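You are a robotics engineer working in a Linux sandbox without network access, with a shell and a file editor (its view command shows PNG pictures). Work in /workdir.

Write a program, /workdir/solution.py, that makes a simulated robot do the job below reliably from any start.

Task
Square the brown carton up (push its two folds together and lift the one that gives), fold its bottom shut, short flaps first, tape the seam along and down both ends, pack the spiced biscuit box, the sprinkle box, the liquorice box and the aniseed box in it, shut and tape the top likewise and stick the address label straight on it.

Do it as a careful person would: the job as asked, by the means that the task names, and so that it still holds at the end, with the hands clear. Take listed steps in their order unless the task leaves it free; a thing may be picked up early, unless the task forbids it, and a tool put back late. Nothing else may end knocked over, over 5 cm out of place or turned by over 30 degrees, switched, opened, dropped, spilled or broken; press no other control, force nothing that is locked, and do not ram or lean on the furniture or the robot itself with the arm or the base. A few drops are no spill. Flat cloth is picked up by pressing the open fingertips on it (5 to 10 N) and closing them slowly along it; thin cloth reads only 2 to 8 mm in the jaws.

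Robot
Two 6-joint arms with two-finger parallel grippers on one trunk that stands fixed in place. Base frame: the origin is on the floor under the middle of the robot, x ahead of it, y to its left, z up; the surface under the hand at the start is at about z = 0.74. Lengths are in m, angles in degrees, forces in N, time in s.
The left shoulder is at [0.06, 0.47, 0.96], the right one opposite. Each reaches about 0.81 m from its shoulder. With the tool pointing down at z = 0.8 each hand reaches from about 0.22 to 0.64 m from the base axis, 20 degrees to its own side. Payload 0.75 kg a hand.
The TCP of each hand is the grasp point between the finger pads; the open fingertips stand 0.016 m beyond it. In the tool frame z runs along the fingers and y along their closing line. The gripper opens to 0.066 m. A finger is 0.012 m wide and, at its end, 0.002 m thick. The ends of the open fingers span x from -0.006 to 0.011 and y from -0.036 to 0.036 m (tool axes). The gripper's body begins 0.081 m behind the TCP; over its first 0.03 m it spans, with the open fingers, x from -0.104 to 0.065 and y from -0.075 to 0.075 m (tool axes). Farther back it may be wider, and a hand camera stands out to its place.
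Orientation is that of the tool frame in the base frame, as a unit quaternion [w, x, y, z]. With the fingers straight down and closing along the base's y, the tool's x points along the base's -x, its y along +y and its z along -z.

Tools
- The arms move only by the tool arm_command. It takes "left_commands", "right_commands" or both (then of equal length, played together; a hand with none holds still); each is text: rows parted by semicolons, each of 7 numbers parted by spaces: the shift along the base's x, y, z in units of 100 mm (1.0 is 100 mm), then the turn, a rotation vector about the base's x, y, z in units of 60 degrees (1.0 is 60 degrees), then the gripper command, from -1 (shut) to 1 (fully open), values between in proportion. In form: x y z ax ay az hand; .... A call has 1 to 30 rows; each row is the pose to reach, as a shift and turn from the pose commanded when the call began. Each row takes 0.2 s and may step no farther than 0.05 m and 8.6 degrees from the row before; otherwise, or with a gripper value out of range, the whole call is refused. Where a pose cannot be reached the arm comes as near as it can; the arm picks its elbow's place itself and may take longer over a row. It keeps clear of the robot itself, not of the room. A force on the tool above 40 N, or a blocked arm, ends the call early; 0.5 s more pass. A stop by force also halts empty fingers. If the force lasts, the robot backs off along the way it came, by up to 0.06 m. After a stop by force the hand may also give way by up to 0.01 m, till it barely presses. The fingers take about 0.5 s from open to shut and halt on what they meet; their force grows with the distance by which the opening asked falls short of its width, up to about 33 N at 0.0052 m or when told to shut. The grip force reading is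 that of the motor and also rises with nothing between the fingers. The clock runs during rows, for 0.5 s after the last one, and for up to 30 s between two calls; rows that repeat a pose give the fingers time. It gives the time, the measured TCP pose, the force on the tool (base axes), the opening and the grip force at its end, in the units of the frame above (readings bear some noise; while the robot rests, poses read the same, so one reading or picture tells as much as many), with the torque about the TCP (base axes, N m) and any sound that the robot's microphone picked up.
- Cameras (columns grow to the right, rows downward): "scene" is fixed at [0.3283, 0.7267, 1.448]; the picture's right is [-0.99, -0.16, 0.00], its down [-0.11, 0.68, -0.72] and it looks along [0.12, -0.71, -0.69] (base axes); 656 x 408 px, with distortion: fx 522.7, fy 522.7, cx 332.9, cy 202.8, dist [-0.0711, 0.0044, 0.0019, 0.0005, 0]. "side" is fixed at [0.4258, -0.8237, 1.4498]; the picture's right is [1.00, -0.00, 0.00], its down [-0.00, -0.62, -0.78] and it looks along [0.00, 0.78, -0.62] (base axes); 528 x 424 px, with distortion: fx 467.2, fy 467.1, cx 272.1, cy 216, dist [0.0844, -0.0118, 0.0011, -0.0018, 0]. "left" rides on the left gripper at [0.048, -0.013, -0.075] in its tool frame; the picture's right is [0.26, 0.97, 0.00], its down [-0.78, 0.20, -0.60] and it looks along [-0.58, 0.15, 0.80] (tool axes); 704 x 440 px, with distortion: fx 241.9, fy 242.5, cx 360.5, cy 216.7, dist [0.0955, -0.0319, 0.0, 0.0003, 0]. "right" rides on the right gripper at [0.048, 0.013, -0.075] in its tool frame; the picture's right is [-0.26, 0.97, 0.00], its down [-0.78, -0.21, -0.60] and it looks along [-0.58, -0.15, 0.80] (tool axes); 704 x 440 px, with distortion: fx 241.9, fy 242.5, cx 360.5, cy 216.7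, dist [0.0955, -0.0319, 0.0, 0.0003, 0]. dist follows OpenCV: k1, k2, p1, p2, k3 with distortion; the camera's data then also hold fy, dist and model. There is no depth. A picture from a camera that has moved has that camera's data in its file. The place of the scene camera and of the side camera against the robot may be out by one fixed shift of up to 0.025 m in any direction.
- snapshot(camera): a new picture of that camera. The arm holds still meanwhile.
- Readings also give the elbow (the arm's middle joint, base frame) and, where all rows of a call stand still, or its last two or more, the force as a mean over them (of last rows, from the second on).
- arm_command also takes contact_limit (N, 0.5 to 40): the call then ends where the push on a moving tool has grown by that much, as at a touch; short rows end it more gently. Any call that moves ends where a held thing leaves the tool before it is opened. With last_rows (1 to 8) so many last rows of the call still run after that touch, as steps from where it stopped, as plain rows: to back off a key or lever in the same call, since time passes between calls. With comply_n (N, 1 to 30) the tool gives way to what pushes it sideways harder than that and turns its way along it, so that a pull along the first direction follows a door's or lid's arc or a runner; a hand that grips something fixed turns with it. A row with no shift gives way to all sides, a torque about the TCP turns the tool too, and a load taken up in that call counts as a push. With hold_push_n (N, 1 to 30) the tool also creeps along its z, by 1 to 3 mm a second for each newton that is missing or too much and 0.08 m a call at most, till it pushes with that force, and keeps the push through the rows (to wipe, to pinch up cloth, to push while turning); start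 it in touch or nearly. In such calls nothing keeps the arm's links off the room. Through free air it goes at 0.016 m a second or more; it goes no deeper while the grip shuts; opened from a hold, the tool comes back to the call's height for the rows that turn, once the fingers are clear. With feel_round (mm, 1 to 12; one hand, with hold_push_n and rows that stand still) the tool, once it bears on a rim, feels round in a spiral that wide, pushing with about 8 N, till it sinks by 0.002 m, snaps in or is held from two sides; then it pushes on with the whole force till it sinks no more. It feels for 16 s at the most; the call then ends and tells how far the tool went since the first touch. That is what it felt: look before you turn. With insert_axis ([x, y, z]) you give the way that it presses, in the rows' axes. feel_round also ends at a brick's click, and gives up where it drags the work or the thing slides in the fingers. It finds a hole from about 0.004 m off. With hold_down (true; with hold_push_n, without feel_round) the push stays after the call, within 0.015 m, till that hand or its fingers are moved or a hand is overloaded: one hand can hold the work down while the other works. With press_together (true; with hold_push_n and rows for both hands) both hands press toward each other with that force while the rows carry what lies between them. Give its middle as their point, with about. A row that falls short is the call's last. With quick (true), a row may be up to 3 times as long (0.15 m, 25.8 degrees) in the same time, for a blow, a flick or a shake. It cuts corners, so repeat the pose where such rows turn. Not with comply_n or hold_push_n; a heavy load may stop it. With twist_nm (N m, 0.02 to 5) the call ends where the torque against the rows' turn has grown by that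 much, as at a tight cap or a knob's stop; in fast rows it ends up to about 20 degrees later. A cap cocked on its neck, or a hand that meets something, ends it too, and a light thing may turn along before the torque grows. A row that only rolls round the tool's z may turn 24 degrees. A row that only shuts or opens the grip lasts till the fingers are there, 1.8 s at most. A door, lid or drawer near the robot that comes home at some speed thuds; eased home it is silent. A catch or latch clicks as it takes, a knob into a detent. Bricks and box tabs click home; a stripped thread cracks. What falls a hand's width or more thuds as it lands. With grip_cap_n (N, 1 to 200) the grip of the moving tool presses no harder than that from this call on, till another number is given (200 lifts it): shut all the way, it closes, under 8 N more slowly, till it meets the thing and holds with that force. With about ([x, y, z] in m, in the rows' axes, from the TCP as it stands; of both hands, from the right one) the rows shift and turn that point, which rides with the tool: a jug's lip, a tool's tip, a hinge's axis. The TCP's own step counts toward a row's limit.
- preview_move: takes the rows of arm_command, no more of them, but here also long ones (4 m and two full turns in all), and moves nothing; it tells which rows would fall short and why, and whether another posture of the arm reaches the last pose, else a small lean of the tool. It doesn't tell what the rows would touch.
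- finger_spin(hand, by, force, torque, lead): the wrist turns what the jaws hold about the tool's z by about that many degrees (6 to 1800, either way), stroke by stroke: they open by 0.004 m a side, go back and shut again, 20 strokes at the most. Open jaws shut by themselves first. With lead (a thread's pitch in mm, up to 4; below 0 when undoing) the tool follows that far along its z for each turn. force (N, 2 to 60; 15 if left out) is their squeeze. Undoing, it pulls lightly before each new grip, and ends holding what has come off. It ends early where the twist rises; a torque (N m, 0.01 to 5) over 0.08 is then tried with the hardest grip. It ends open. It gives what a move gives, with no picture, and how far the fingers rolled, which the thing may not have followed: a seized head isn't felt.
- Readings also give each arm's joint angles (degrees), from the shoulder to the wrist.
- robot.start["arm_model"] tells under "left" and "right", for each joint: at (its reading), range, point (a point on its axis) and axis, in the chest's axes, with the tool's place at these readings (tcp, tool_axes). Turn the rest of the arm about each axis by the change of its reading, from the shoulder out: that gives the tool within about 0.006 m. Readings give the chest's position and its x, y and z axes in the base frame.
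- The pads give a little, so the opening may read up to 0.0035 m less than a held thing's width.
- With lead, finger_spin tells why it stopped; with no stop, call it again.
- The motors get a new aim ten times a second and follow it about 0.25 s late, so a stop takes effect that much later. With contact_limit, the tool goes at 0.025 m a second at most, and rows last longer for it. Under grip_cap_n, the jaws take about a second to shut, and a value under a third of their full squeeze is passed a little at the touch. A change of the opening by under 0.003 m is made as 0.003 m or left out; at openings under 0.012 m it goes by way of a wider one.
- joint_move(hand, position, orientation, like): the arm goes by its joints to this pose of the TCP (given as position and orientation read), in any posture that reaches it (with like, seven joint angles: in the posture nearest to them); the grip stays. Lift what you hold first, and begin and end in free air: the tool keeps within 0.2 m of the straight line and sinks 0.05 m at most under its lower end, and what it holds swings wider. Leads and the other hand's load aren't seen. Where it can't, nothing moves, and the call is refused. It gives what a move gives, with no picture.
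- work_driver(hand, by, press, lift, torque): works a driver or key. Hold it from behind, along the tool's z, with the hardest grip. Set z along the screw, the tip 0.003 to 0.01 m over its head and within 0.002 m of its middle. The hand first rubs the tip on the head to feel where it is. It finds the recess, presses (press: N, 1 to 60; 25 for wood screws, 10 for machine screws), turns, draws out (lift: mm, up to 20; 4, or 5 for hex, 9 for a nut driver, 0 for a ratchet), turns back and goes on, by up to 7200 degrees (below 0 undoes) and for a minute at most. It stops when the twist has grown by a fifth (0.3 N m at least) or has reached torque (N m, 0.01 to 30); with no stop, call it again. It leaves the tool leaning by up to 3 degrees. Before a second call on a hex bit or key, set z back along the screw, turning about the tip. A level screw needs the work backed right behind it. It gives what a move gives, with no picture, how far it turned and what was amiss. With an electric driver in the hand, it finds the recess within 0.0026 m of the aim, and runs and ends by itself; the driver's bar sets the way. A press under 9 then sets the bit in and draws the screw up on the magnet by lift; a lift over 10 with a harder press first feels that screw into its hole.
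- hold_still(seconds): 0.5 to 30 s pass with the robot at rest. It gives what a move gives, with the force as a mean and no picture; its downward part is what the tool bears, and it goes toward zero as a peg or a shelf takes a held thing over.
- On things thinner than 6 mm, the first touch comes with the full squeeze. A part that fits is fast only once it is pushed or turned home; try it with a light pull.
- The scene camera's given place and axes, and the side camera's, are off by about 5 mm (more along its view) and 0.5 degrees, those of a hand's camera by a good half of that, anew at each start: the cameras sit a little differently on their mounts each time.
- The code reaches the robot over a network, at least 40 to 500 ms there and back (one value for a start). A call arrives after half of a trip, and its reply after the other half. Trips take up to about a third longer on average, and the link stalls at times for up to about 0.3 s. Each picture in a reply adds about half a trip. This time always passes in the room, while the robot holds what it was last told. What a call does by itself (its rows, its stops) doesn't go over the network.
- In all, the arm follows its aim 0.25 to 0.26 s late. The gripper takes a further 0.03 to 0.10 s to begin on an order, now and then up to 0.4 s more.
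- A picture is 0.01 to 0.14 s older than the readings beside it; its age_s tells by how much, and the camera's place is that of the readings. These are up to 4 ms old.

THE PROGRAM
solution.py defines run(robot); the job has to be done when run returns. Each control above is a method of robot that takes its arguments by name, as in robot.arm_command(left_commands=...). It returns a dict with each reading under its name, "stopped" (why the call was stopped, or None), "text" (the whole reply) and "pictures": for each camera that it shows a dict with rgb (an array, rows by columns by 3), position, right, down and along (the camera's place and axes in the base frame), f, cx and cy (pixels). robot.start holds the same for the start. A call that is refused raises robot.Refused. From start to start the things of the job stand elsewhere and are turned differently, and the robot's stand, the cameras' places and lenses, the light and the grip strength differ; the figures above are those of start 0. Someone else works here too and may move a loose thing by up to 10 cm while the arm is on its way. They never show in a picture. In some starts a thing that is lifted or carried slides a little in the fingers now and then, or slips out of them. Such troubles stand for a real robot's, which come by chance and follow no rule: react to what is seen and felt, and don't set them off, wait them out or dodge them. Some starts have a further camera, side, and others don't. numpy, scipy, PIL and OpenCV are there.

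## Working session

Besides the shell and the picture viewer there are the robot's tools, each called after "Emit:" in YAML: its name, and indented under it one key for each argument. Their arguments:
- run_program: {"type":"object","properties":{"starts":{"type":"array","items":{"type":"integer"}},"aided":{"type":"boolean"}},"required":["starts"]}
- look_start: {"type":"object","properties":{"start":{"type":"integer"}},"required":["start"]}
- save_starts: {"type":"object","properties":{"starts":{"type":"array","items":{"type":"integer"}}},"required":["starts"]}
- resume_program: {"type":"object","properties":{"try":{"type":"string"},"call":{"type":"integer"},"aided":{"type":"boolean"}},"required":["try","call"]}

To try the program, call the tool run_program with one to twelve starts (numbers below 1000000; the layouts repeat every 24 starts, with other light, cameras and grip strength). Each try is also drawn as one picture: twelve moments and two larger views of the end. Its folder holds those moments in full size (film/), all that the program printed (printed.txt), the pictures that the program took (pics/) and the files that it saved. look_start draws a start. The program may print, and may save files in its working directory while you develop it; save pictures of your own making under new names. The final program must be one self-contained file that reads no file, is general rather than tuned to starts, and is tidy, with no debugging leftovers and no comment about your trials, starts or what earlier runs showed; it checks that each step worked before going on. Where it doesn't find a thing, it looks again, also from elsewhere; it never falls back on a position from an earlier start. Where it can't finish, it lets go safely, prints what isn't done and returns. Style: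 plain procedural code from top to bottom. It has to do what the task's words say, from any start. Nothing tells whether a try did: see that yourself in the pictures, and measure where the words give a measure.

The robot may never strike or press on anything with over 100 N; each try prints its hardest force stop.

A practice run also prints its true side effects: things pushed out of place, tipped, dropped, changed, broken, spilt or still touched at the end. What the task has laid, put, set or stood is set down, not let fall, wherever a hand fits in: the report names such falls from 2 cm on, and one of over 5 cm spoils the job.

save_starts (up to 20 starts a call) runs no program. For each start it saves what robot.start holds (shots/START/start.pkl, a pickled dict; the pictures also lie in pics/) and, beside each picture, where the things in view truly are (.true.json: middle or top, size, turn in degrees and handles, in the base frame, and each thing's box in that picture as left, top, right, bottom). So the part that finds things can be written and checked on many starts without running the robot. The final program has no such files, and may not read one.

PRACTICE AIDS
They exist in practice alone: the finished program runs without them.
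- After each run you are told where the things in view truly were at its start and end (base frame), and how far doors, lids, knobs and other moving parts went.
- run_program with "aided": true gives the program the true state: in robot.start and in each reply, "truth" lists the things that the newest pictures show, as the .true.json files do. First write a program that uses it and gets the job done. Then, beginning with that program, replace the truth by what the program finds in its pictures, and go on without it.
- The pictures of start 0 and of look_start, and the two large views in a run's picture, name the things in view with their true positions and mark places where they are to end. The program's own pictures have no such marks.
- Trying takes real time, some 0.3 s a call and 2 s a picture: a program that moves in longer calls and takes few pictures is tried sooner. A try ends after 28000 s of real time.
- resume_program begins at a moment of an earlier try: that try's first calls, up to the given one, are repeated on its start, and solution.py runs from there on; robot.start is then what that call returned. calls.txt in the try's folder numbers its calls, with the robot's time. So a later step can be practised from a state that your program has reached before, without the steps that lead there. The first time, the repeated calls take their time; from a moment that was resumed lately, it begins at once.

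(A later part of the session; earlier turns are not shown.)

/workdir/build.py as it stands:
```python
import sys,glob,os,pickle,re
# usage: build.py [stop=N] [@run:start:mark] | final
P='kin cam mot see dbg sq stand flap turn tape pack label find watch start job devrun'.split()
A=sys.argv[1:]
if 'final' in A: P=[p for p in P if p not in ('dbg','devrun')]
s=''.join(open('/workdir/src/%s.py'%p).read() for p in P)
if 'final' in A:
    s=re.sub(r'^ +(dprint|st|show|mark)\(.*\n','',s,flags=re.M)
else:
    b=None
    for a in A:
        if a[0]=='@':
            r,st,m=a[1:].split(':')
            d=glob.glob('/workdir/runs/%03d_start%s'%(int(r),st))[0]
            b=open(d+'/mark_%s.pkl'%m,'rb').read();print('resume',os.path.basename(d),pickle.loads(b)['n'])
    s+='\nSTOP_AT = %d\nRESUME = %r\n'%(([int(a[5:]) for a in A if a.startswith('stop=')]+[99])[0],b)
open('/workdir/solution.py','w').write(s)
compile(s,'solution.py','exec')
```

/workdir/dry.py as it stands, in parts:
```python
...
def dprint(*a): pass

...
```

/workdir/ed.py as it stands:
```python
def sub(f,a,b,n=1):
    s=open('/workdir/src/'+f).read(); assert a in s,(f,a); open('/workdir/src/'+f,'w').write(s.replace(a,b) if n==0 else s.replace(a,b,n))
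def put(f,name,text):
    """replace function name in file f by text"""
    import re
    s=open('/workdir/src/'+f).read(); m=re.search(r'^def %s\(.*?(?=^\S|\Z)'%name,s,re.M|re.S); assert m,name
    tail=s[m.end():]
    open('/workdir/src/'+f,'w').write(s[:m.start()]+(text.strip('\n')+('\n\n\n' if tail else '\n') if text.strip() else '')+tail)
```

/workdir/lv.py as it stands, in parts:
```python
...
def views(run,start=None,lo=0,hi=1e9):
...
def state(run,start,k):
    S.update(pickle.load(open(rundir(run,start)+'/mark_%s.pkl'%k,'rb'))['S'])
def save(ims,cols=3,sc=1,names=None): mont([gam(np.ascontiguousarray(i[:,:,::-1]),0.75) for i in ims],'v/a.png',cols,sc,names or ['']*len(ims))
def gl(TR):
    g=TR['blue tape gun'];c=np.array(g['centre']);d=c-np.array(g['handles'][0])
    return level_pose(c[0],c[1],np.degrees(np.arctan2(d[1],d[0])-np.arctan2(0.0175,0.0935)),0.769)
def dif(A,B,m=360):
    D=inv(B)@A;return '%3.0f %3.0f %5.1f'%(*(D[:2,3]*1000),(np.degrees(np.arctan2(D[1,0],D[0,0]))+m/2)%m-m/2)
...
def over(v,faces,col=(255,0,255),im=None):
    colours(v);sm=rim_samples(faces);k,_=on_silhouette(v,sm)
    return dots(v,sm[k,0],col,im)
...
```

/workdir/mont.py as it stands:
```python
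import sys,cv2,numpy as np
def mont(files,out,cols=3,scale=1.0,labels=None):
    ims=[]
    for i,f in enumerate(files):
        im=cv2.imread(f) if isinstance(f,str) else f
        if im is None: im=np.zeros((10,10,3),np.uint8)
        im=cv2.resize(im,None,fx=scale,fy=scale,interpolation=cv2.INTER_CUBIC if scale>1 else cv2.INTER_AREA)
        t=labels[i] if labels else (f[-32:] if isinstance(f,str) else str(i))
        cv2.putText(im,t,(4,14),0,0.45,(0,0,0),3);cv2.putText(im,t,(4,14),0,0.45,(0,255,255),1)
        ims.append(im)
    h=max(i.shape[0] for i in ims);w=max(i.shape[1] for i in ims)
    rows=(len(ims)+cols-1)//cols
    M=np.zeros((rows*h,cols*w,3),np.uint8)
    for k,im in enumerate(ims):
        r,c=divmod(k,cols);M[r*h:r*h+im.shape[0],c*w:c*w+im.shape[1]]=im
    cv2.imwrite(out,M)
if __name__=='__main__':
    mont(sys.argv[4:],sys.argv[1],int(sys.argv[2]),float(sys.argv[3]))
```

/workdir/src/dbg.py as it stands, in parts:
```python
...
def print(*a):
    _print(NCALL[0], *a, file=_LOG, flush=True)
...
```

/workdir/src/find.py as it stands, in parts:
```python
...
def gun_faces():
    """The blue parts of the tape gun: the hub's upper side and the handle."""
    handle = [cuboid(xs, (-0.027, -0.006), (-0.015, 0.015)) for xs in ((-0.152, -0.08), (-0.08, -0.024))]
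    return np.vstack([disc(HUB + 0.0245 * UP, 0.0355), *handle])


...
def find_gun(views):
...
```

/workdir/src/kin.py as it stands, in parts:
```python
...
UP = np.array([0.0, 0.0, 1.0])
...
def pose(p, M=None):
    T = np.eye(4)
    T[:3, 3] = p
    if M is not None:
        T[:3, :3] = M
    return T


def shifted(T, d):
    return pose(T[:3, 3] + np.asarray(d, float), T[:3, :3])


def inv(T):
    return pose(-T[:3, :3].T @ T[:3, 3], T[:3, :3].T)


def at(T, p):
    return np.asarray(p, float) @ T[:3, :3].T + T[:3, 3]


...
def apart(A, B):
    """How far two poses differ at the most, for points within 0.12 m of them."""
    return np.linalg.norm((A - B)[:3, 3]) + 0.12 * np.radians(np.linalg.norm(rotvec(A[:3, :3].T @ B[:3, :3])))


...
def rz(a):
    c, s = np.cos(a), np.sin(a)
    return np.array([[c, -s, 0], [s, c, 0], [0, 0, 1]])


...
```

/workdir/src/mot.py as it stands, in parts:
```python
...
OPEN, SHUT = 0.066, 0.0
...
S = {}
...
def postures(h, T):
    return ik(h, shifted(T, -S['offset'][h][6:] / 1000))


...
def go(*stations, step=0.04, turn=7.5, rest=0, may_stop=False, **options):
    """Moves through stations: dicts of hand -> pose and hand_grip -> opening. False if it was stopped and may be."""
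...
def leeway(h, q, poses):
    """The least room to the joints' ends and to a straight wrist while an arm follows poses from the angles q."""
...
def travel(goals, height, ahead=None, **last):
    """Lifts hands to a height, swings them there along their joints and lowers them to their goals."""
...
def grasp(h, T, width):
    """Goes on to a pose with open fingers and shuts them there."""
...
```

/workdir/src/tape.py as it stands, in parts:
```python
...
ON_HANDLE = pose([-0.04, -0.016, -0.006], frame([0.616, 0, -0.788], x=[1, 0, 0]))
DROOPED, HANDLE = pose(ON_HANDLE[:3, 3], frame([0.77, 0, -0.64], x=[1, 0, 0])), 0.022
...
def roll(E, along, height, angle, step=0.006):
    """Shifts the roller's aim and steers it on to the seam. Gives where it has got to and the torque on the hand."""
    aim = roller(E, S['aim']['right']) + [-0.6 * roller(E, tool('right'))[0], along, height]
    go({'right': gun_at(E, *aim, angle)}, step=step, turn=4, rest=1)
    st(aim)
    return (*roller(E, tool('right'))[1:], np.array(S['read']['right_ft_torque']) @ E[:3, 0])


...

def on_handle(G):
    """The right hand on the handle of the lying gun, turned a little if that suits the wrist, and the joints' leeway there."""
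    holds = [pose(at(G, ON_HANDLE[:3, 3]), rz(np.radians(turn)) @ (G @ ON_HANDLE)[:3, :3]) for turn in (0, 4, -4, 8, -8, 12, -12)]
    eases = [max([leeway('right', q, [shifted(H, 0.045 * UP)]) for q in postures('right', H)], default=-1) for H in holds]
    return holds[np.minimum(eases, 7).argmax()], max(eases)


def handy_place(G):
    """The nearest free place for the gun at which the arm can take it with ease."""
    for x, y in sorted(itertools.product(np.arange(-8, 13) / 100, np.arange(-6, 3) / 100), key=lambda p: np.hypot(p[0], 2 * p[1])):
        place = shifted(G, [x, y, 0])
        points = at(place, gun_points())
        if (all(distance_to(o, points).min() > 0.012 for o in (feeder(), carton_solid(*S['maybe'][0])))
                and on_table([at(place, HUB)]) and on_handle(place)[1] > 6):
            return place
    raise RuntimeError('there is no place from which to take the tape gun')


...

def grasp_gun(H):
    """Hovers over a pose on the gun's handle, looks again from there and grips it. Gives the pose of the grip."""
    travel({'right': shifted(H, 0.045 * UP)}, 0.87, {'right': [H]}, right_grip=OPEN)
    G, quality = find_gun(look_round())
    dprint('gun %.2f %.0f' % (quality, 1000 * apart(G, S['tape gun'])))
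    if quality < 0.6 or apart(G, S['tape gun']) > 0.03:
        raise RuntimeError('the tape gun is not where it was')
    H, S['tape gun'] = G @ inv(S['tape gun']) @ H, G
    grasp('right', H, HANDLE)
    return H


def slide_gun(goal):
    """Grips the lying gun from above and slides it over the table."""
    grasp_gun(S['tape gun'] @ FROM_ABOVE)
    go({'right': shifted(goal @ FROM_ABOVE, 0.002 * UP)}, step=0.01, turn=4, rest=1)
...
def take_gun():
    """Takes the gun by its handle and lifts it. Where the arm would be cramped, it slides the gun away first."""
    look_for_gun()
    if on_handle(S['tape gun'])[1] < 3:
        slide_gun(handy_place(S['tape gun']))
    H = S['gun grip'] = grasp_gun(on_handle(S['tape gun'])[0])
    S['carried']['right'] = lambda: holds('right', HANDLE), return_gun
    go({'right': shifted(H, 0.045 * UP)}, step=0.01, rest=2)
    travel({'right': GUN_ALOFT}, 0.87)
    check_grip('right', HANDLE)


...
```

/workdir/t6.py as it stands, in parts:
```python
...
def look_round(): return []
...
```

```bash
cd /workdir && cat > e.py <<'E'
from ed import *
put('tape.py','on_handle','''
def way_in(H, G):
    """The poses before a grip on the gun's handle: the hand comes down well behind the roll."""
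    return [shifted(H, -0.012 * G[:3, 0] + rise * UP) for rise in (0.045, 0)]


def on_handle(G):
    """The right hand on the handle of the lying gun, turned a little if that suits the wrist, and the joints' leeway there."""
    holds = [pose(at(G, ON_HANDLE[:3, 3]), rz(np.radians(turn)) @ (G @ ON_HANDLE)[:3, :3]) for turn in (0, 4, -4, 8, -8, 12, -12)]
    eases = [max([leeway('right', q, way_in(H, G)[::-1]) for q in postures('right', H)], default=-1) for H in holds]
    return holds[np.minimum(eases, 5).argmax()], max(eases)
''')
put('tape.py','grasp_gun','''
def grasp_gun(H):
    """Hovers over a pose on the gun's handle, looks again from there and grips it. Gives the pose of the grip."""
    hover, low = way_in(H, S['tape gun'])
    travel({'right': hover}, 0.87, {'right': [low, H]}, right_grip=OPEN)
    G, quality = find_gun(look_round())
    dprint('gun %.2f %.0f' % (quality, 1000 * apart(G, S['tape gun'])))
    if quality < 0.6 or apart(G, S['tape gun']) > 0.03:
        raise RuntimeError('the tape gun is not where it was')
    H, S['tape gun'] = G @ inv(S['tape gun']) @ H, G
    hover, low = way_in(H, G)
    go({'right': hover, 'right_grip': 0.05, 'rows': 2}, {'right': low}, step=0.015)
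    grasp('right', H, HANDLE)
    return H
''')
sub('tape.py',"on_handle(S['tape gun'])[1] < 3:","on_handle(S['tape gun'])[1] < 1.5:")
sub('tape.py',"on_handle(place)[1] > 6)","on_handle(place)[1] > 4)")
E
python3 e.py; grep -n "HUB\b" src/find.py src/see.py | head -5; cat src/pack.py
```

```text
src/find.py:120:HUB, GUN_LEVEL = np.array([0.036, 0.01, 0.0]), 0.769
src/find.py:126:    return np.vstack([disc(HUB + 0.0245 * UP, 0.0355), *handle])
src/find.py:143:        r, off = np.hypot(x - HUB[0], y - HUB[1]), np.maximum(np.abs(x + 0.089) - 0.064, np.abs(y + 0.016) - 0.012)


BOXES = {'spiced biscuit box': np.array([0.14, 0.055, 0.04]), 'sprinkle box': np.array([0.11, 0.055, 0.04]),
         'liquorice box': np.array([0.075, 0.05, 0.03]), 'aniseed box': np.array([0.08, 0.045, 0.032])}
SLOTS = dict(zip(BOXES, (0.023, -0.02, 0.024, -0.022)))
GENTLE = 11
DECK = (pose([-0.35, 0, 0]), (1.02, 2.0, 0.86))


def lattice(xs, ys, zs, n=4):
    return np.array(list(itertools.product(*[np.linspace(*r, n) for r in (xs, ys, zs)])))


def hand_points(gap):
    """Points on a hand's fingers, rail, cameras and wrist, in the tool frame."""
    fingers = [(x, s * (gap / 2 + y), 0.016 - d) for d in np.linspace(0, 0.085, 8) for s in (1, -1)
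               for x in (-0.003 - 0.4 * min(d, 0.05), 0.008 + 0.27 * d) for y in (0, 0.002 + 0.4 * min(d, 0.06))]
    return np.vstack([fingers, lattice((-0.025, 0.025), (-0.075, 0.075), (-0.095, -0.075), 5),
                      lattice((0.03, 0.063), (-0.025, 0.025), (-0.1, -0.072), 3),
                      lattice((-0.12, -0.05), (-0.022, 0.022), (-0.14, -0.095), 3),
                      lattice((-0.033, 0.033), (-0.033, 0.033), (-0.22, -0.1), 4)])


def distance_to(solid, points):
    """How far points lie outside a cuboid, given by the pose of its base's middle and its size."""
    B, size = solid
    return (np.abs(at(inv(B), points) - [0, 0, size[2] / 2]) - np.array(size) / 2).max(-1)


def can_follow(h, poses, least=6):
    return (max(np.linalg.norm(T[:3, 3] - T[:3, 2] * HAND - SHOULDER[h]) for T in poses) < 0.595
            and any(leeway(h, q, poses) > least for q in postures(h, poses[0])))


def box_holds(size):
    """Ways to hold a box across its width, the plainest first: the hand in the box's frame, and a roll allowed at the grasp."""
    holds = []
    for lean, roll, along in itertools.product(range(0, 51, 5), (0, -10, 10), (0, size[0] / 2 - 0.018)):
        M = ry(np.radians(lean)) @ frame(-UP, x=[1, 0, 0])
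        tip = np.array([along - 0.008 * np.tan(np.radians(lean)), 0, max(size[2] - 0.022, 0.011)])
        holds.append((lean / 5 + abs(roll) / 2 + 5 * (along > 0), pose(tip - M @ [0.003, 0, 0.016], M), roll))
    return [hold[1:] for hold in sorted(holds, key=lambda hold: hold[0])]


def on_box(B, size, hold, roll):
    middle = [0, 0, size[2] / 2]
    return B @ pose(middle, rx(np.radians(roll))) @ inv(pose(middle)) @ hold


def arm_points(h, T):
    """Points on an open hand and on the forearm behind it."""
    _, elbow, wrist = fk(h, postures(h, T)[0], True)
    return np.vstack([at(T, hand_points(OPEN)), *[np.linspace(elbow, wrist, 8) + 0.04 * d for d in np.vstack([np.eye(3), -np.eye(3)])]])


def ways_to_pick(B, size, others, carton):
    """Each hand, box pose and hold with which a box can be taken from among other things."""
    far = max(B[0, 3] + 0.07, 0.65)
    for hold, roll in box_holds(size):
        for h, F in itertools.product(HANDS, (B, B @ pose([0, 0, 0], rz(np.pi)))):
            T = on_box(F, size, hold, roll)
            points, way = at(T, hand_points(OPEN)), [backed(T, 0.09), backed(T, 0.045), T, shifted(T, 0.02 * UP)]
            if (points[:, 0].max() < far and all(distance_to(o, points).min() > 0.004 for o in [DECK, *others])
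                    and can_follow(h, way) and min(distance_to(carton, arm_points(h, A)).min() for A in way) > 0.012):
                yield h, F, hold, roll


def slot_level(name):
    """The height of what lies under a box in the carton: the boxes go in two layers of two."""
    k = list(BOXES).index(name)
    return S['boxes'][list(BOXES)[k - 2]][1][2] if k > 1 else 0.0


def way_in(h, E, name, hold):
    """A hand's poses that bring a box down between the flaps to its slot, or None if there is no room."""
    size, edge, level = S['boxes'][name][1], SLOTS[name], slot_level(name)
    side, M = np.sign(edge), rz(np.radians(-90 * MIRROR[h]))
    for y in (0.04, 0.03, 0.02, 0.01):
        fits = []
        for tilt in range(19, 32, 2):
            roll = ry(np.radians(-tilt * side))
            T = pose(np.array([edge, y, level + CARD - RIM]) + roll @ [side * size[1] / 2, 0, 0], roll @ M) @ hold
            inside = at(T, hand_points(size[1] + 0.008))
            room = [SHORT / 2, LONG / 2] - np.abs(inside[inside[:, 2] < RIM + FLAP + 0.005, :2]).max(0)
            fits.append((min(room[0], 0.008) if room[1] > 0.008 else 0, -tilt, T))
        room, _, T = max(fits)
        way = [pose([0, y, RIM + FLAP + z], M) @ hold for z in (0.015, -0.02)]
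        way = [E @ A for A in way + [shifted(T, z * UP) for z in (0.115 - level, 0.02, 0.001)]]
        if room > 0.004 and y - size[0] / 2 > -0.032 and can_follow(h, way):
            return way
    return None


def carton_solid(level, p):
    F = level_pose(*p[:3])
    own = at(inv(F), carton_shape(level)(p).reshape(-1, 3))
    return F @ pose([*(own.max(0) + own.min(0))[:2] / 2, 0]), (*np.ptp(own[:, :2], axis=0), own[:, 2].max())


def other_boxes(name):
    return [box for other, box in S['boxes'].items() if other != name and other not in S['packed']]


def look_for_box(name):
    near = S['boxes'][name][0][:3, 3]
    S['boxes'][name] = search(name, lambda views: max(find_box(views, name, near), find_box(views, name), key=lambda fit: fit[2]), near)


def take_box(name, plan_for):
    """Picks a box up gently, in the plainest way for which there is a plan. Gives hand, hold and plan, or None."""
    B, size = S['boxes'][name]
    for h, F, hold, roll in ways_to_pick(B, size, other_boxes(name), carton_solid(*S['maybe'][0])):
        plan = plan_for(h, hold)
        if plan is not None:
            break
    else:
        return None
    T = on_box(F, size, hold, roll)
    travel({h: backed(T, 0.09)}, headroom() + 0.03, {h: [T]}, **{h + '_grip': OPEN})
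    seen, lying, quality = find_box(look_round(), name, B[:3, 3])
    seen = min(seen, seen @ pose([0, 0, 0], rz(np.pi)), key=lambda A: apart(A, F))
    dprint('box %s %s %.2f %.0f' % (name, h, quality, apart(seen, F) * 1000))
    if quality < 0.6 or apart(seen, F) > 0.03 or lying[1] != size[1]:
        look_for_box(name)
        raise RuntimeError('the %s is not where it was' % name)
    T = on_box(seen, size, hold, roll)
    go({h: backed(T, 0.045)}, step=0.02, rest=1)
    settle({h: backed(T, 0.045)})
    go({h: T}, step=0.01, rest=1)
    go({h + '_grip': SHUT, 'rows': 3}, grip_cap_n=GENTLE, rest=3)
    dprint('gripped %.1f %.1f' % (opening(h) * 1000, S['read'][h + '_finger_force']))
    check_grip(h, size[1])
    S['carried'][h] = lambda: holds(h, size[1]), lambda: put_down(h, T @ inv(hold), size, hold)
    go({h: raised(h, T, T[2, 3] + 0.07)}, step=0.012)
    check_grip(h, size[1])
    return h, hold, plan


def let_go_of_box(h, size):
    check_grip(h, size[1])
    del S['carried'][h]
    go({h + '_grip': min(size[1] + 0.011, OPEN), 'rows': 3}, {h: backed(S['aim'][h], 0.03)}, step=0.008, grip_cap_n=200)


def put_in(h, way, size):
    travel({h: way[0]}, way[0][2, 3], {h: way})
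    settle({h: way[0]}, 0.002)
    check_carton()
    check_grip(h, size[1])
    go(*[{h: T} for T in way[1:-1]], step=0.015, rest=1)
    dprint('low')
    go({h: way[-1]}, step=0.007, rest=1)
    dprint('down')
    let_go_of_box(h, size)
    go({h: shifted(way[2], 0.01 * UP)}, {h: way[1]}, {h: way[0]}, step=0.02)


def put_down(h, B, size, hold):
    T = B @ hold
    travel({h: shifted(T, 0.06 * UP)}, min(S['aim'][h][2, 3], headroom() + 0.08), {h: [T]})
    go({h: shifted(T, 0.02 * UP), 'step': 0.02}, {h: T}, step=0.007, rest=1)
    let_go_of_box(h, size)
    go({h: backed(T, 0.06)})


def swing_round(B, size):
    """Pushes on one end of a box that lies too far off until it points at the nearer shoulder."""
    h = min(HANDS, key=lambda h: np.linalg.norm(B[:3, 3] - SHOULDER[h]))
    out = unit((B[:3, 3] - SHOULDER[h]) * [1, 1, 0])
    F = B if B[:3, 0] @ out > 0 else B @ pose([0, 0, 0], rz(np.pi))
    turn = np.arctan2(F[:3, 1] @ out, F[:3, 0] @ out)
    lever = size[0] / 2 - 0.008
    pivot = pose([-(size[0] ** 2 + size[1] ** 2) / 14 / lever, 0, 0])
    M = frame(out - UP, x=-UP)

    def touching(angle, gap):
        tip = at(F @ pivot @ pose([0, 0, 0], rz(angle)) @ inv(pivot), [lever, -np.sign(turn) * (size[1] / 2 + gap), 0.016])
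        return within_reach(h, pose(tip - M @ [-0.003, 0, 0.016], M))

    way = [touching(a, 0.002) for a in np.linspace(0, turn - np.sign(turn) * min(0.3, abs(turn) / 2), 7)]
    start = touching(0, 0.018)
    travel({h: backed(start, 0.05)}, 0.98, {h: way}, **{h + '_grip': SHUT})
    go({h: start}, step=0.015, rest=1)
    settle({h: start})
    go(*[{h: T} for T in way], step=0.006, rest=1)
    go({h: backed(way[-1], 0.06)}, step=0.02)


def footprint(B, size):
    return at(B, lattice(*(size[:2, None] * [-0.5, 0.5]), (0.005, 0.005), 6)[::6])


def in_the_way(B, size):
    """Whether a box lies where the carton and the hands are going to be."""
    points, (level, p) = footprint(B, size), S['maybe'][0]
    moves = np.linspace(0, 1, 4) if level == TABLE and p[3] < 15 else [0]
    goal = np.array([*station('flat')[:2, 3], 0, *p[3:]])
    return (((points - S['shift'])[:, :2] < [0.545, 0.225]).all(1).any()
            or any(distance_to(carton_solid(level, p + s * (goal - p)), points).min() < 0.008 * (s > 0) for s in moves))


def packing_station(name, B, size):
    """The station at which the carton is to stand while a box is taken from a place and packed, or None."""
    for where in ('pack', 'pack aside'):
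        ways = ways_to_pick(B, size, other_boxes(name), (station(where), (2 * SIDE + 0.02, 2 * END + 0.02, 0.19)))
        if any(way_in(h, station(where, SQUAT), name, hold) for h, _, hold, _ in itertools.islice(ways, 12)):
            return where
    return None


def parking_place(h, name, hold):
    """A free place where a hand can set a box down and from which it can be packed, or None."""
    size, solids = S['boxes'][name][1], other_boxes(name)
    spots = sorted(itertools.product(np.arange(0.26, 0.6, 0.02), np.arange(0.26, 0.58, 0.02)), key=lambda p: np.hypot(p[0] - 0.42, p[1] - 0.33))
    for gap, (x, y), turn in itertools.product((0.04, 0.022), spots, (0, 30, -30, 60, -60, 90)):
        B = level_pose(x, y, 180 + turn + np.degrees(np.arctan2(y - SHOULDER[h][1], x - SHOULDER[h][0])))
        T, points = B @ hold, footprint(B, size)
        if (x >= clear_of_shoulder(h, B[:3, 3]) - 0.02 and all(distance_to(o, points).min() > gap for o in solids)
                and on_table(footprint(B, size + 0.02)) and not in_the_way(B, size)
                and all(distance_to(o, at(T, hand_points(OPEN))).min() > 0.006 for o in [DECK, carton_solid(*S['maybe'][0]), *solids])
                and can_follow(h, [shifted(T, 0.05 * UP), T]) and packing_station(name, B, size) == 'pack'):
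            return B
    return None


def set_aside(name):
    """Moves a box to a free place, or else turns it so that it can be taken."""
    B, size = S['boxes'][name]
    taken = take_box(name, lambda h, hold: parking_place(h, name, hold) if h == 'left' else None)
    if taken:
        h, hold, place = taken
        put_down(h, place, size, hold)
        S['boxes'][name] = place, size
    else:
        swing_round(B, size)
        look_for_box(name)


def make_room(name):
    B, size = S['boxes'][name]
    if not in_the_way(B, size) and packing_station(name, B, size):
        return True
    set_aside(name)
    return False


def colour_inside(view, E, name):
    """The area inside the carton that shows a box's colour, as a share of the box's top."""
    level = slot_level(name) + S['boxes'][name][1][2] - RIM
    uv = project(view, at(E, lattice((-0.075, 0.075), (-0.11, 0.11), (level, level), 30)[::30]))[None]
    red, yellow, bright = colours(view)
    field = BOX_COLOURS[name](view)
    if name == 'liquorice box':
        field = (yellow < 0.55 * np.median(sample(yellow, uv))) & (red < np.median(sample(red, uv))) & (bright < np.median(sample(bright, uv)))
    return sample(field * view['clear'], uv).mean() * 0.15 * 0.22 / np.prod(BOXES[name][:2])


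def lies_in_carton(E, name):
    """Looks into the carton for a box."""
    travel({'left': sighting('left', at(E, [0, 0.03, 0.25]), at(E, [0, 0.03, -RIM]), 20)}, headroom() + 0.02, left_grip=OPEN)
    share = colour_inside(look('left'), E, name)
    dprint('inside %.2f' % share)
    if share > 0.3:
        S['packed'].append(name)
    return share > 0.3


def pack(name):
    E, size = watch()[0], S['boxes'][name][1]
    if S.pop('lifted', None) == name and lies_in_carton(E, name):
        return True
    if not bring_to(packing_station(name, *S['boxes'][name]) or 'pack', 0.025):
        return False
    S['lifted'] = name
    taken = take_box(name, lambda h, hold: way_in(h, E, name, hold))
    if not taken:
        set_aside(name)
        return False
    h, _, way = taken
    put_in(h, way, size)
    if h == 'right':
        travel({h: REST[h]}, headroom())
    return lies_in_carton(E, name)
```

```bash
cd /workdir && sed -i 's/way_in(/before_grip(/' src/tape.py && python3 build.py @110:0:8 && cat t6.py | head -80; cat dryall.sh
```

```text
resume 110_start0 197
PARTS='kin cam mot see sq stand flap turn tape pack label find watch start job'.split()
exec(open('dry.py').read())
import time
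_tc=tape_cover
W=pickle.load(open('world.pkl','rb'))
def check_carton(): pass
def check_grip(*a): pass
def holds(*a): return True
def tape_cover(E):
    try: _tc(E)
    except TypeError: pass
    return (1,[1,1]) if S.get('tp')==E[2,3] else (0,[0,0])
def colour_inside(*a): return 1
def label_in_hand(): return True
def label_lies_on(G): return True
def look_round(): return []
def look(c): return None
def find_box(v,n,near=None): return (*S['boxes'][n],0.9)
def find_gun(v): return S['tape gun'],0.9
def fit_label(*a): return S['label'],0.9
def gun_in_hand(v): return DROOPED,0.9
def search(w,f,near):
    h,T=overlook(np.array([*near[:2],TABLE]));travel({h:T},headroom());return [S[w]]
def look_for_box(n): pass
def carton_state(v): return 0.9,S['maybe'][0]
def push_folds(C,h):
    travel(on_arc(C,3,-0.01),0.88);return True
def press_down(h,T,n): go({h:T})
def lay_tape(E):
    S['tp']=E[2,3]
    def g(*a): go({'right':gun_at(E,0,*a)},step=0.01,turn=4)
    g(-PAST_END-0.012,-0.08,100);g(-PAST_END+0.03,-0.08,100);g(-PAST_END+0.02,0.03,100);g(-0.04,0,100)
    aside = shifted(on_top(E, 0.05), E[:3, :3] @ [0.03, 0.03, 0])
    R.held['right']=at(inv(DROOPED),GUN)
    go({'left': on_both_flaps(E, 0.05)}, step=0.015)
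    travel({'left': aside}, aside[2, 3], {'left': [on_top(E, 0)]}, left_grip=SHUT)
    g(0.085,0.005,100);g(0.085,0.01,60);g(0.085,0.005,25);go({'left':on_top(E,0)});g(END+0.012,0,25);g(END-0.02,-0.075,25);g(END,-0.04,52);g(END+0.04,-0.035,52)
    go({'right': within_reach('right', gun_at(E, 0, PAST_END + 0.05, 0.05, 52))}, step=0.02);go({'left':aside});R.held.clear()
_sh=shove
def shove(E,g):
    _sh(E,g)
    if apart(g,station('pack aside',SQUAT))<0.001: OUTP.append('aside')
_sw=swing_round
def swing_round(B,size):
    _sw(B,size);n=[k for k,v in S['boxes'].items() if v[0] is B][0];OUTP.append('nudge')
    h=min(HANDS,key=lambda h:np.linalg.norm(B[:3,3]-SHOULDER[h]));o=(B[:3,3]-SHOULDER[h]);a=np.degrees(np.arctan2(o[1],o[0]));d=(a-yaw_of(B)+90)%180-90
    S['boxes'][n]=level_pose(*B[:2,3],yaw_of(B)+d-np.sign(d)*min(17,abs(d)/2)),size
_sg=slide_gun
def slide_gun(g):
    OUTP.append('slide %.0f %.0f'%tuple(1000*(g-S['tape gun'])[:2,3]));_sg(g)
for s in map(int,sys.argv[2:]) if sys.argv[2:] else W:
    w=W[s];R=Dry();begin(R);t=time.time();OUTP=[]
    S.update({'boxes':{n:(B,BOXES[n]) for n,B in w['B'].items()},'packed':[],'maybe':[],'tape gun':w['G'],'gun home':w['G'],'label':w['L'],'held':DROOPED})
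    S['table']=np.array([[w['edge'],-0.7],[0.8,-0.7],[0.8,w['left']],[w['edge'],w['left']]],np.float32)
    expect(w['C'],2,STRAIGHT,STRAIGHT);choose_stations(w['edge']);
    for what,step,*args in JOB[1:]:
        for k in range(5):
            try:
                if step(*args): break
            except RuntimeError as e: print('  !',what,e);withdraw()
        else: print('  FAIL',what)
        L=R.log
        if L and (sys.argv[1]=='v' or min(e['hh'] for e in L)<0.02 or any(min(e[h][i] for e in L)<m for h in HANDS for i,m in enumerate((3,-1,0.006,0.004)))): R.report(what[-16:])
        R.log=[]
    print('=',s,OUTP,flush=True)
(python3 t6.py q 0 1 2 3 4 5 6 7 8 9 10 11 > /tmp/a.txt 2>&1 & python3 t6.py q 12 13 14 15 16 17 18 19 20 21 22 23 > /tmp/b.txt 2>&1; wait); cat /tmp/a.txt /tmp/b.txt | grep -v '^=.*\[\]' | cut -c1-170 | head -60
```

Emit:
resume_program:
  try: "110_start0"
  call: 197
  aided: true

```text
start 0: the program ran to its end; ended at 700 s after 306 calls; force stops 0; side effects: none; picture: runs/117_start0/film.png
truly, at the start (base frame, m): brown carton middle [0.339, -0.108, 0.742], turned -88.0 degrees; spiced biscuit box middle [0.395, 0.128, 0.76], turned 179.0 degrees; brown carton inside top [0.294, -0.109, 0.828], turned -88.0 degrees; sprinkle box middle [0.26, 0.277, 0.76], turned -170.0 degrees; liquorice box middle [0.46, 0.296, 0.755], turned -80.0 degrees; aniseed box middle [0.536, 0.037, 0.756], turned 128.0 degrees; address label middle [0.635, -0.374, 0.815], turned -123.0 degrees; brown carton back wall middle [0.343, -0.278, 0.752], turned to 178.0 degrees (shut 90.0, open 0.0); brown carton back top flap middle [0.437, -0.276, 0.752], turned to 0.0 degrees (shut 90.0, open 0.0); brown carton front top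 flap middle [0.432, -0.106, 0.742], turned to 0.0 degrees (shut 90.0, open 0.0); brown carton left wall middle [0.338, -0.073, 0.749], turned to 2.0 degrees (shut 90.0, open 0.0); brown carton right wall middle [0.344, -0.313, 0.745], turned to 2.0 degrees (shut 90.0, open 0.0); brown carton left top flap middle [0.428, -0.071, 0.749], turned to 0.0 degrees (shut 90.0, open 0.0); brown carton right top flap middle [0.434, -0.311, 0.745], turned to -0.0 degrees (shut 90.0, open 0.0); brown carton back bottom flap middle [0.249, -0.28, 0.752], turned to 0.0 degrees (shut 90.0, open 0.0); brown carton front bottom flap middle [0.245, -0.111, 0.742], turned to 0.0 degrees (shut 90.0, open 0.0)
truly, at the end (base frame, m): brown carton middle [0.328, -0.16, 0.876], turned -42.0 degrees; spiced biscuit box middle [0.414, 0.398, 0.76], turned 19.0 degrees; brown carton inside top [0.385, -0.095, 0.921], turned -42.0 degrees; sprinkle box middle [0.26, 0.277, 0.76], turned -170.0 degrees; liquorice box middle [0.46, 0.296, 0.755], turned -80.0 degrees; aniseed box middle [0.559, 0.328, 0.756], turned 104.0 degrees; address label middle [0.635, -0.374, 0.815], turned -123.0 degrees; brown carton front bottom flap middle [0.356, -0.128, 0.927], turned to 90.2 degrees (shut 90.0, open 0.0); brown carton right bottom flap middle [0.447, -0.148, 0.923], turned to 90.0 degrees (shut 90.0, open 0.0); brown carton right wall middle [0.478, -0.178, 0.876], turned to 88.3 degrees (shut 90.0, open 0.0); brown carton back bottom flap middle [0.418, -0.066, 0.927], turned to 90.3 degrees (shut 90.0, open 0.0); brown carton left bottom flap middle [0.328, -0.046, 0.923], turned to 90.0 degrees (shut 90.0, open 0.0); brown carton front top flap middle [0.328, -0.16, 0.783], turned to 0.8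 degrees (shut 90.0, open 0.0); brown carton right top flap middle [0.478, -0.178, 0.787], turned to 0.0 degrees (shut 90.0, open 0.0); brown carton left wall middle [0.296, -0.016, 0.876], turned to 88.3 degrees (shut 90.0, open 0.0); brown carton back wall middle [0.447, -0.034, 0.876], turned to 91.7 degrees (shut 90.0, open 0.0)
truly, parts that move: brown carton back wall turns from 90 (shut) to 0 (open) degrees: 178 at the start, 91.4 to 178 on the way, 91.7 at the end; brown carton back top flap turns from 90 (shut) to 0 (open) degrees: 0 at the start, -0.7 to 0 on the way, -0.1 at the end; brown carton front top flap turns from 90 (shut) to 0 (open) degrees: 0 at the start, 0 to 1.5 on the way, 0.8 at the end; brown carton left wall turns from 90 (shut) to 0 (open) degrees: 2 at the start, 2 to 88.6 on the way, 88.3 at the end; brown carton right wall turns from 90 (shut) to 0 (open) degrees: 2 at the start, 2 to 88.6 on the way, 88.3 at the end; brown carton left top flap turns from 90 (shut) to 0 (open) degrees: 0 at the start, 0 to 0 on the way, -0 at the end; brown carton right top flap turns from 90 (shut) to 0 (open) degrees: -0 at the start, -0 to -0 on the way, 0 at the end; brown carton back bottom flap turns from 90 (shut) to 0 (open) degrees: 0 at the start, 0 to 90.3 on the way, 90.3 at the end
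NOT DONE tape the bottom
```

```bash
cd /workdir && grep -v '^[0-9]*    \. ' runs/117_start0/log.txt | sed 's/|.*F\[/F[/' | cut -c1-200 | head -60
```

```text
197 == 8 tape the bottom t=325
202   watch q0.87 tall [334 -81] y24 a-2 [48 53 80 83] ERR -2 1 y0.4 F[ 5 -3  2][6 0 2]
207   bare [0. 0. 0. 0.] F[ 2 -1  2][ 1 -1  2]
208   caged F[-3  8  1][-5 -6  1]
209   shoved F[ 4 -3 -1][-6 -3  0]
215   watch q0.91 tall [387 -98] y48 a-2 [44 50 76 82] ERR -0 -0 y0.9 F[-6  3 -2][-6  1 -4]
220   search tape gun 0.98 F[-5  3 -2][7 0 1]
225   gun 0.94 3 F[-3  2 -1][1 0 2]
229   grasp 21.6 F[-3  1  0][-3  2  1]
236   gun 0.85 7 F[-2  1  0][1 0 2]
239   grasp 21.8 F[-1  0  0][-4  1  3]
243   held 0.78 F[ 1 -1  2][-8 -3 -9]
247   bare [0. 0. 0. 0.] F[ 1 -1  2][-8 -3 -9]
323   watch q0.87 tall [388 -99] y49 a-2 [86 88 87 86] ERR -0 -1 y1.0 F[-6  2 -2][-6  1 -3]
326   cover 1.00 45 15 F[ 4 -3  3][-8 -1 -2]
331   watch q0.82 tall [387 -98] y48 a-2 [87 63 85 88] ERR -1 1 y0.7 F[-8  2 -2][6 0 1]
336   search tape gun 0.59 F[-5  2 -2][5 0 1]
341   search tape gun 0.42 F[-5  2  0][-6 -4 -2]
346   search tape gun 0.40 F[-2  0  0][5 2 2]
351   search tape gun 0.45 F[ 5 -4  1][3 2 1]
351 Trouble: the tape gun is not to be seen
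362   watch q0.90 tall [388 -99] y49 a-2 [89 85 86 86] ERR -0 -1 y1.1 F[-6  3 -4][-7  0 -3]
365   cover 1.00 45 20 F[ 4 -2  2][-10  -1  -4]
370   watch q0.83 tall [388 -98] y48 a-2 [86 63 85 88] ERR -1 0 y0.6 F[-5  2 -1][ 8 -1  1]
375   search tape gun 0.56 F[-6  3 -2][5 0 1]
380   search tape gun 0.40 F[-4  2  0][-4 -3 -3]
385   search tape gun 0.39 F[-3  1  0][4 2 1]
390   search tape gun 0.46 F[ 7 -4  2][4 1 1]
390 Trouble: the tape gun is not to be seen
401   watch q0.91 tall [388 -99] y48 a-2 [90 85 86 86] ERR -0 -1 y0.9 F[-6  2 -3][-7  1 -3]
404   cover 1.00 45 20 F[ 4 -3  1][-10   0  -4]
409   watch q0.84 tall [388 -98] y48 a-2 [87 63 86 88] ERR -1 1 y0.6 F[-7  2 -2][ 7 -1  1]
414   search tape gun 0.56 F[-5  2 -1][ 5 -1  1]
419   search tape gun 0.40 F[-4  1  0][-7 -4 -2]
424   search tape gun 0.39 F[-3  1 -1][5 2 1]
429   search tape gun 0.46 F[ 4 -3  0][5 2 2]
429 Trouble: the tape gun is not to be seen
440   watch q0.90 tall [388 -98] y48 a-2 [89 77 85 86] ERR -1 -1 y0.9 F[-7  2 -2][-5  1 -2]
443   cover 1.00 45 20 F[ 3 -2  1][-7 -1 -1]
448   watch q0.88 tall [388 -98] y48 a-2 [ 88 -14  87  85] ERR -1 0 y0.6 F[-8  3 -3][7 0 0]
453   search tape gun 0.71 F[-5  2 -2][5 0 2]
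458   gun 0.58 6 F[-3  1 -1][1 0 3]
458 Trouble: the tape gun is not where it was
469   watch q0.89 tall [388 -99] y49 a-1 [85 86 86 86] ERR 0 -2 y1.1 F[-6  2 -3][-6  0 -3]
472   cover 1.00 45 15 F[ 5 -2  2][-10  -1  -3]
477   watch q0.83 tall [388 -98] y48 a-2 [87 63 84 88] ERR -1 0 y0.7 F[-7  2 -2][8 0 2]
482   search tape gun 0.56 F[-4  2 -1][6 0 2]
487   search tape gun 0.39 F[-3  1  0][-7 -5 -2]
492   search tape gun 0.38 F[-3  2 -1][5 3 2]
497   search tape gun 0.45 F[ 6 -4  1][3 1 0]
497 Trouble: the tape gun is not to be seen
497 NOT DONE tape the bottom
```

```bash
cd /workdir && cat > t13.py <<'E'
from lv import *
V=views(117,0,324,336)
print([(v['n'],v['camera']) for v in V])
save([v['rgb'] for v in V if v['n'] in (325,326,334,336)],2,1)
print(V[-1]['TR']['blue tape gun'])
E
python3 t13.py; sed -n 118,175p src/find.py
```

```text
[(325, 'left'), (326, 'right'), (328, 'left'), (329, 'right'), (330, 'scene'), (331, 'side'), (333, 'left'), (334, 'right'), (335, 'scene'), (336, 'side')]
{'name': 'blue tape gun', 'centre': [0.415, -0.544, 0.769], 'size': [0.307, 0.125, 0.058], 'yaw': -34.0, 'tilt': 0, 'foot_top_z': [0.74, 0.798], 'handles': [[0.328, -0.506, 0.769]], 't': 336}

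BOX_COLOURS = dict(zip(BOXES, (red_colour, yellow_colour, lambda view: grey_colour(view) - blue_colour(view), blue_colour)))
HUB, GUN_LEVEL = np.array([0.036, 0.01, 0.0]), 0.769


def gun_faces():
    """The blue parts of the tape gun: the hub's upper side and the handle."""
    handle = [cuboid(xs, (-0.027, -0.006), (-0.015, 0.015)) for xs in ((-0.152, -0.08), (-0.08, -0.024))]
    return np.vstack([disc(HUB + 0.0245 * UP, 0.0355), *handle])


def gun_in_hand(view):
    """The right hand's pose in the frame of the gun that it holds, with the quality of the fit."""
    def held(p):
        return ON_HANDLE @ inv(small_pose(p))

    view = dict(view, T=inv(view['tool']) @ view['read'] @ small_pose(S['mount']['right']))
    fits = [fit_shape([view], [2 * blue_colour(view) - 1], lambda p: at(inv(held(p)), gun_faces()),
                      np.array([0, 0, 0, 0, droop, 0.0]), [5, 1, 5, 0.5, 8, 0.5], (40, 24, 12, 6, 4)) for droop in (0, -12, -24)]
    p, quality = max(fits, key=lambda fit: fit[1])
    return held(p), quality


def find_gun(views):
    def seen(x, y):
        r, off = np.hypot(x - HUB[0], y - HUB[1]), np.maximum(np.abs(x + 0.089) - 0.064, np.abs(y + 0.016) - 0.012)
        return np.where((r < 0.037) | (off < 0), 1.0, -0.5 * ((r < 0.055) | (off < 0.015)))

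    fields = [blue_colour(v) - table_colour(v) - orange_colour(v) for v in views]
    score = seen_from_above(views, [blue_colour(v) for v in views], [GUN_LEVEL + 0.02])
    _, *place = best_place(score, seen, 0.18, range(-180, 180, 6))
    p, quality = fit_shape(views, fields, lambda p: at(level_pose(*p, GUN_LEVEL), gun_faces()), np.array(place), [0.015, 0.015, 8], (14, 8, 4, 3))
    return level_pose(*p, GUN_LEVEL), quality


def label_face():
    return cuboid(*(LABEL[:, None] * [-0.5, 0.5]), (0, 0))[-1:]


def fit_label(views, level, near, yaws):
    """The label on a level, within a few centimetres of a place."""
    score = seen_from_above(views, [np.clip(whiteness(v), -0.3, 1.2) for v in views], [level])
    _, *place = best_place(score + 0.3, rectangle(*LABEL, 0.019), 0.11, yaws, around(near, 0.06))
    paper = at(level_pose(*place, level), lattice((-0.04, 0.04), (-0.028, 0.028), (0, 0), 5))[None]
    fields = [np.clip(4 * (whiteness(v) - np.percentile(sample(whiteness(v), project(v, paper)), 75) + 0.25), -1, 1) for v in views]
    p, quality = fit_shape(views, fields, lambda p: at(level_pose(*p, level), label_face()), np.array(place), [0.012, 0.012, 8], (12, 6, 3))
    return level_pose(*p, level), quality


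def find_label(views):
    """The label on its feeder, which is the one grey block on the right."""
    score = seen_from_above(views, [grey_colour(v) - table_colour(v) for v in views], [LABEL_LEVEL - 0.005])
    _, x, y, _ = best_place(score, rectangle(0.135, 0.118, 0.03), 0.14, range(-45, 45, 15), around([0.65, -0.36], 0.27))
    return fit_label(views, LABEL_LEVEL, (x - 0.015, y), range(-66, 67, 6))


def carton_faces(shear, upper, lower):
    """The walls and flaps of the upright carton; flaps are given by their angles: near, far, left, right."""
```

View /workdir/v/a.png

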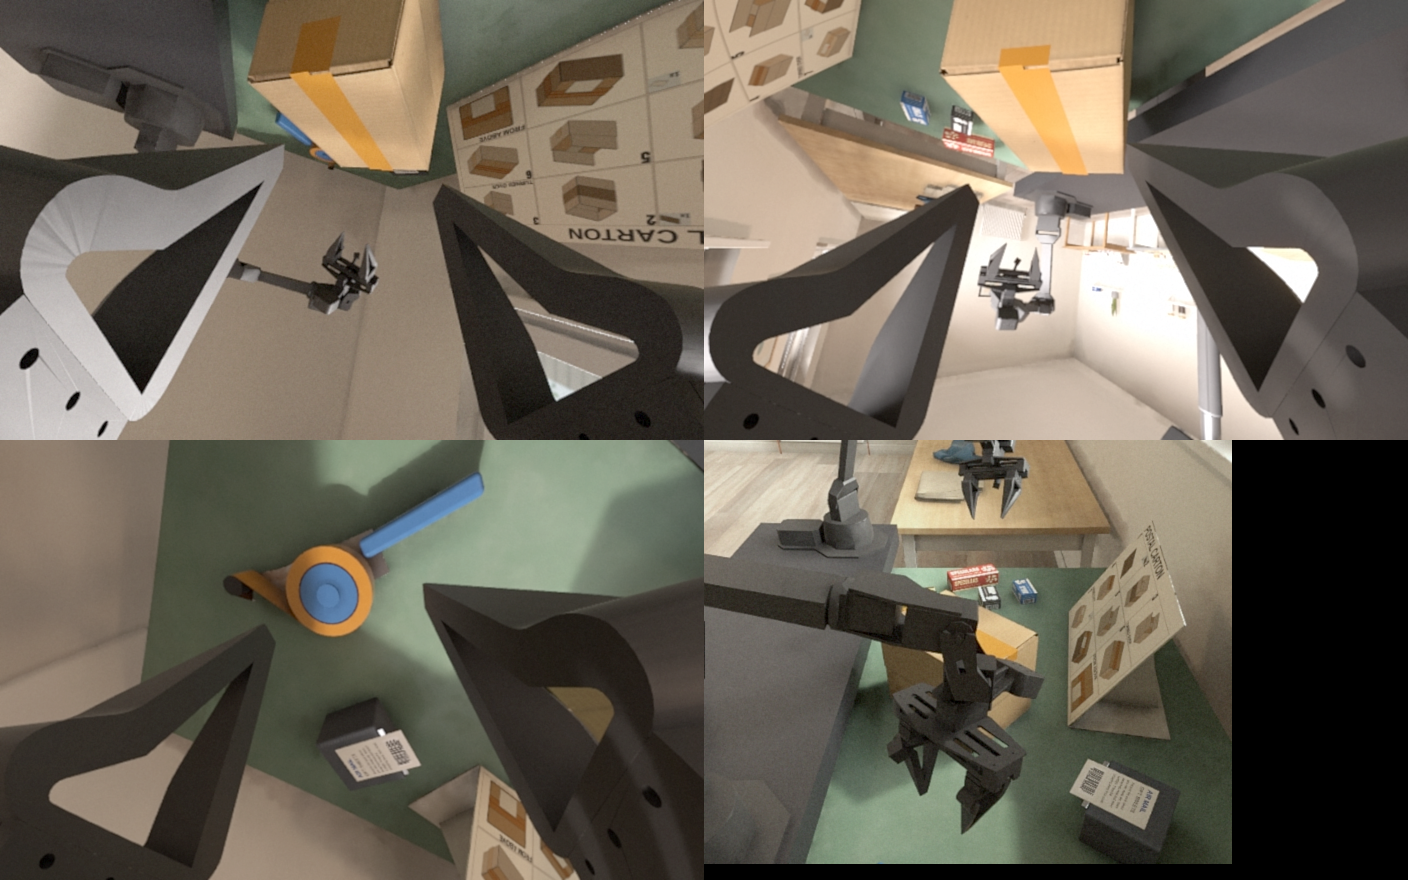

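```bash
cd /workdir && grep '^[0-9]*    \. ' runs/117_start0/log.txt | sed -n 1,34p | cut -c1-120; echo; grep '^[0-9]*    \. ' runs/112_start0/log.txt | sed -n 1,22p | cut -c1-120; cat > t13.py <<'E'
from lv import *
V=views(117,0,333,336)
state(117,0,8)
G0=gl(V[-1]['TR'])
for vs in (V,V[1:2],V[:2],V[1:3],[V[1],V[3]]):
    G,q=find_gun(vs); print([v['camera'] for v in vs],dif(G,G0),q)
G,q=find_gun(V)
save([over(v,at(G,gun_faces())) for v in V],2,1)
E
python3 t13.py; sed -n '/^def fit_shape/,/^def /p' src/see.py
```

```text
262    . 1 -149 -73 | -2 -145 -82 | -1 -145 -84 | 327 -161 F-5 M0.08 
263    . 3 -152 -70 | -1 -148 -77 | -3 -148 -79 | 327 -161 F-5 M0.05 
264    . 3 -132 -70 | 0 -139 -80 | -1 -137 -81 | 327 -161 F-4 M-0.11 
265    . 3 -127 -70 | -1 -138 -79 | -2 -139 -81 | 327 -161 F-4 M-0.24 
266    . 4 -122 -70 | -1 -137 -79 | -1 -138 -82 | 327 -161 F-4 M-0.37 
267    . 4 -117 -70 | -2 -136 -80 | -3 -137 -82 | 327 -161 F-4 M-0.59 
268    . 6 -117 4 | -2 -135 -10 | -3 -137 -14 | 327 -161 F-9 M-0.52 
269    . 7 -118 11 | 1 -133 1 | 2 -137 -3 | 327 -161 F-7 M-0.49 rip
270    . 7 -119 18 | 1 -126 10 | 4 -129 7 | 327 -161 F-6 M-0.05 
271    . 6 -120 25 | 1 -123 17 | 1 -125 14 | 327 -161 F-8 M0.04 
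272    . 5 -112 25 | 4 -112 16 | 5 -115 12 | 327 -161 F-2 M0.11 
273    . 3 -112 17 | 3 -110 13 | 4 -112 10 | 327 -161 F0 M0.22 
274    . 1 -110 13 | 3 -109 13 | 3 -111 9 | 327 -161 F2 M0.27 
275    . -1 -108 9 | 2 -107 13 | 1 -108 9 | 327 -161 F2 M0.23 rip
276    . -2 -106 5 | 2 -106 12 | 2 -107 10 | 327 -161 F4 M0.34 
277    . -4 -104 1 | 3 -105 12 | 2 -104 9 | 327 -161 F7 M0.42 
278    . -5 -39 1 | 1 -42 12 | 1 -40 9 | 327 -161 F6 M0.42 rip, rip
281    . -6 23 1 | 1 22 12 | -0 23 10 | 327 -161 F5 M0.43 rip, rip
282    . -6 81 1 | 0 80 12 | 1 81 9 | 327 -161 F3 M0.52 rip, rip
283    . -7 81 5 | -2 81 12 | -8 79 10 | 327 -161 F2 M-0.11 
284    . -5 81 9 | -5 76 11 | -9 74 11 | 327 -161 F-1 M-0.19 rip
285    . -2 83 5 | -1 79 11 | -8 76 11 | 327 -160 F1 M-0.52 
294    . -2 112 5 | -1 107 11 | -7 105 10 | 327 -160 F0 M-0.51 rip
295    . -2 116 5 | -1 111 10 | -5 109 10 | 327 -160 F0 M-0.52 
296    . -2 120 4 | 0 115 11 | -4 113 10 | 327 -160 F0 M-0.55 
297    . -2 124 4 | -0 118 10 | -6 115 11 | 327 -160 F1 M-0.63 
298    . -2 128 4 | -3 132 2 | -9 129 3 | 328 -160 F-2 M0.03 
299    . 0 132 -4 | -3 137 -9 | -7 134 -10 | 328 -160 F-4 M0.17 
300    . 2 122 -4 | -1 134 -20 | -6 132 -20 | 328 -160 F-5 M0.52 
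301    . 3 117 -4 | -1 134 -18 | -7 132 -20 | 328 -160 F-4 M0.65 rip
302    . 4 112 -4 | -0 133 -19 | -7 134 -24 | 328 -160 F-4 M0.67 
303    . 4 107 -4 | 0 133 -19 | -5 133 -23 | 328 -160 F-4 M0.77 
304    . 4 107 -32 | 0 132 -40 | -6 133 -45 | 328 -160 F-0 M0.79 rip
305    . 4 107 -67 | -0 131 -74 | -7 133 -79 | 328 -160 F-1 M0.78 

373    . 1 -149 -74 | -2 -146 -79 | -5 -146 -82 | 326 -161 F-6 M0.04 
374    . 2 -150 -74 | -2 -148 -78 | -5 -149 -82 | 326 -161 F-6 M0.05 
375    . 3 -130 -74 | 1 -137 -84 | -0 -136 -87 | 326 -161 F-5 M-0.15 
376    . 3 -125 -74 | -0 -136 -83 | -2 -137 -87 | 326 -161 F-4 M-0.27 
377    . 3 -120 -74 | -1 -136 -83 | -4 -137 -87 | 326 -161 F-4 M-0.37 
378    . 4 -115 -74 | -0 -135 -84 | -2 -138 -88 | 326 -161 F-4 M-0.52 
379    . 4 -110 -74 | -1 -133 -83 | -3 -135 -87 | 326 -161 F-4 M-0.59 
380    . 4 -110 3 | -2 -131 -10 | -2 -137 -16 | 326 -161 F-8 M-0.66 rip, rip
381    . 6 -111 10 | 1 -129 4 | 1 -134 -2 | 326 -161 F-6 M-0.49 
382    . 5 -112 17 | 3 -120 14 | 3 -125 8 | 326 -161 F-6 M-0.03 
383    . 3 -104 17 | 5 -106 14 | 7 -107 10 | 326 -161 F1 M0.13 rip
384    . -0 -104 9 | 5 -103 14 | 6 -104 10 | 326 -161 F4 M0.31 
385    . -3 -102 5 | 4 -102 14 | 5 -103 9 | 326 -161 F4 M0.36 
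386    . -5 -100 1 | 3 -101 13 | 3 -101 10 | 326 -161 F6 M0.44 
387    . -7 -40 1 | 0 -43 13 | 2 -42 10 | 326 -161 F5 M0.43 rip, rip
390    . -7 23 1 | 1 23 13 | 2 25 10 | 326 -161 F5 M0.48 rip, rip
391    . -8 80 1 | -2 81 13 | 0 82 9 | 326 -161 F3 M0.55 rip, rip
392    . -7 80 5 | -3 79 13 | -8 78 11 | 326 -161 F0 M-0.08 rip
393    . -5 80 9 | -5 76 11 | -9 72 11 | 327 -160 F-1 M-0.24 
394    . -2 82 5 | -0 79 11 | -5 75 10 | 327 -160 F1 M-0.48 
403    . -3 112 5 | -1 106 11 | -8 103 10 | 327 -160 F-0 M-0.53 rip
404    . -2 116 5 | -1 112 11 | -6 109 10 | 327 -160 F-1 M-0.45 
['left', 'right', 'scene', 'side']   3  -2   0.3 0.5874613003095975
['right']   3  -2   0.3 0.9744094488188977
['left', 'right']   3  -2   0.3 0.4875239923224568
['right', 'scene']   3  -2   0.3 0.9828722002635046
['right', 'side']   3  -2   0.3 0.9744094488188977
```

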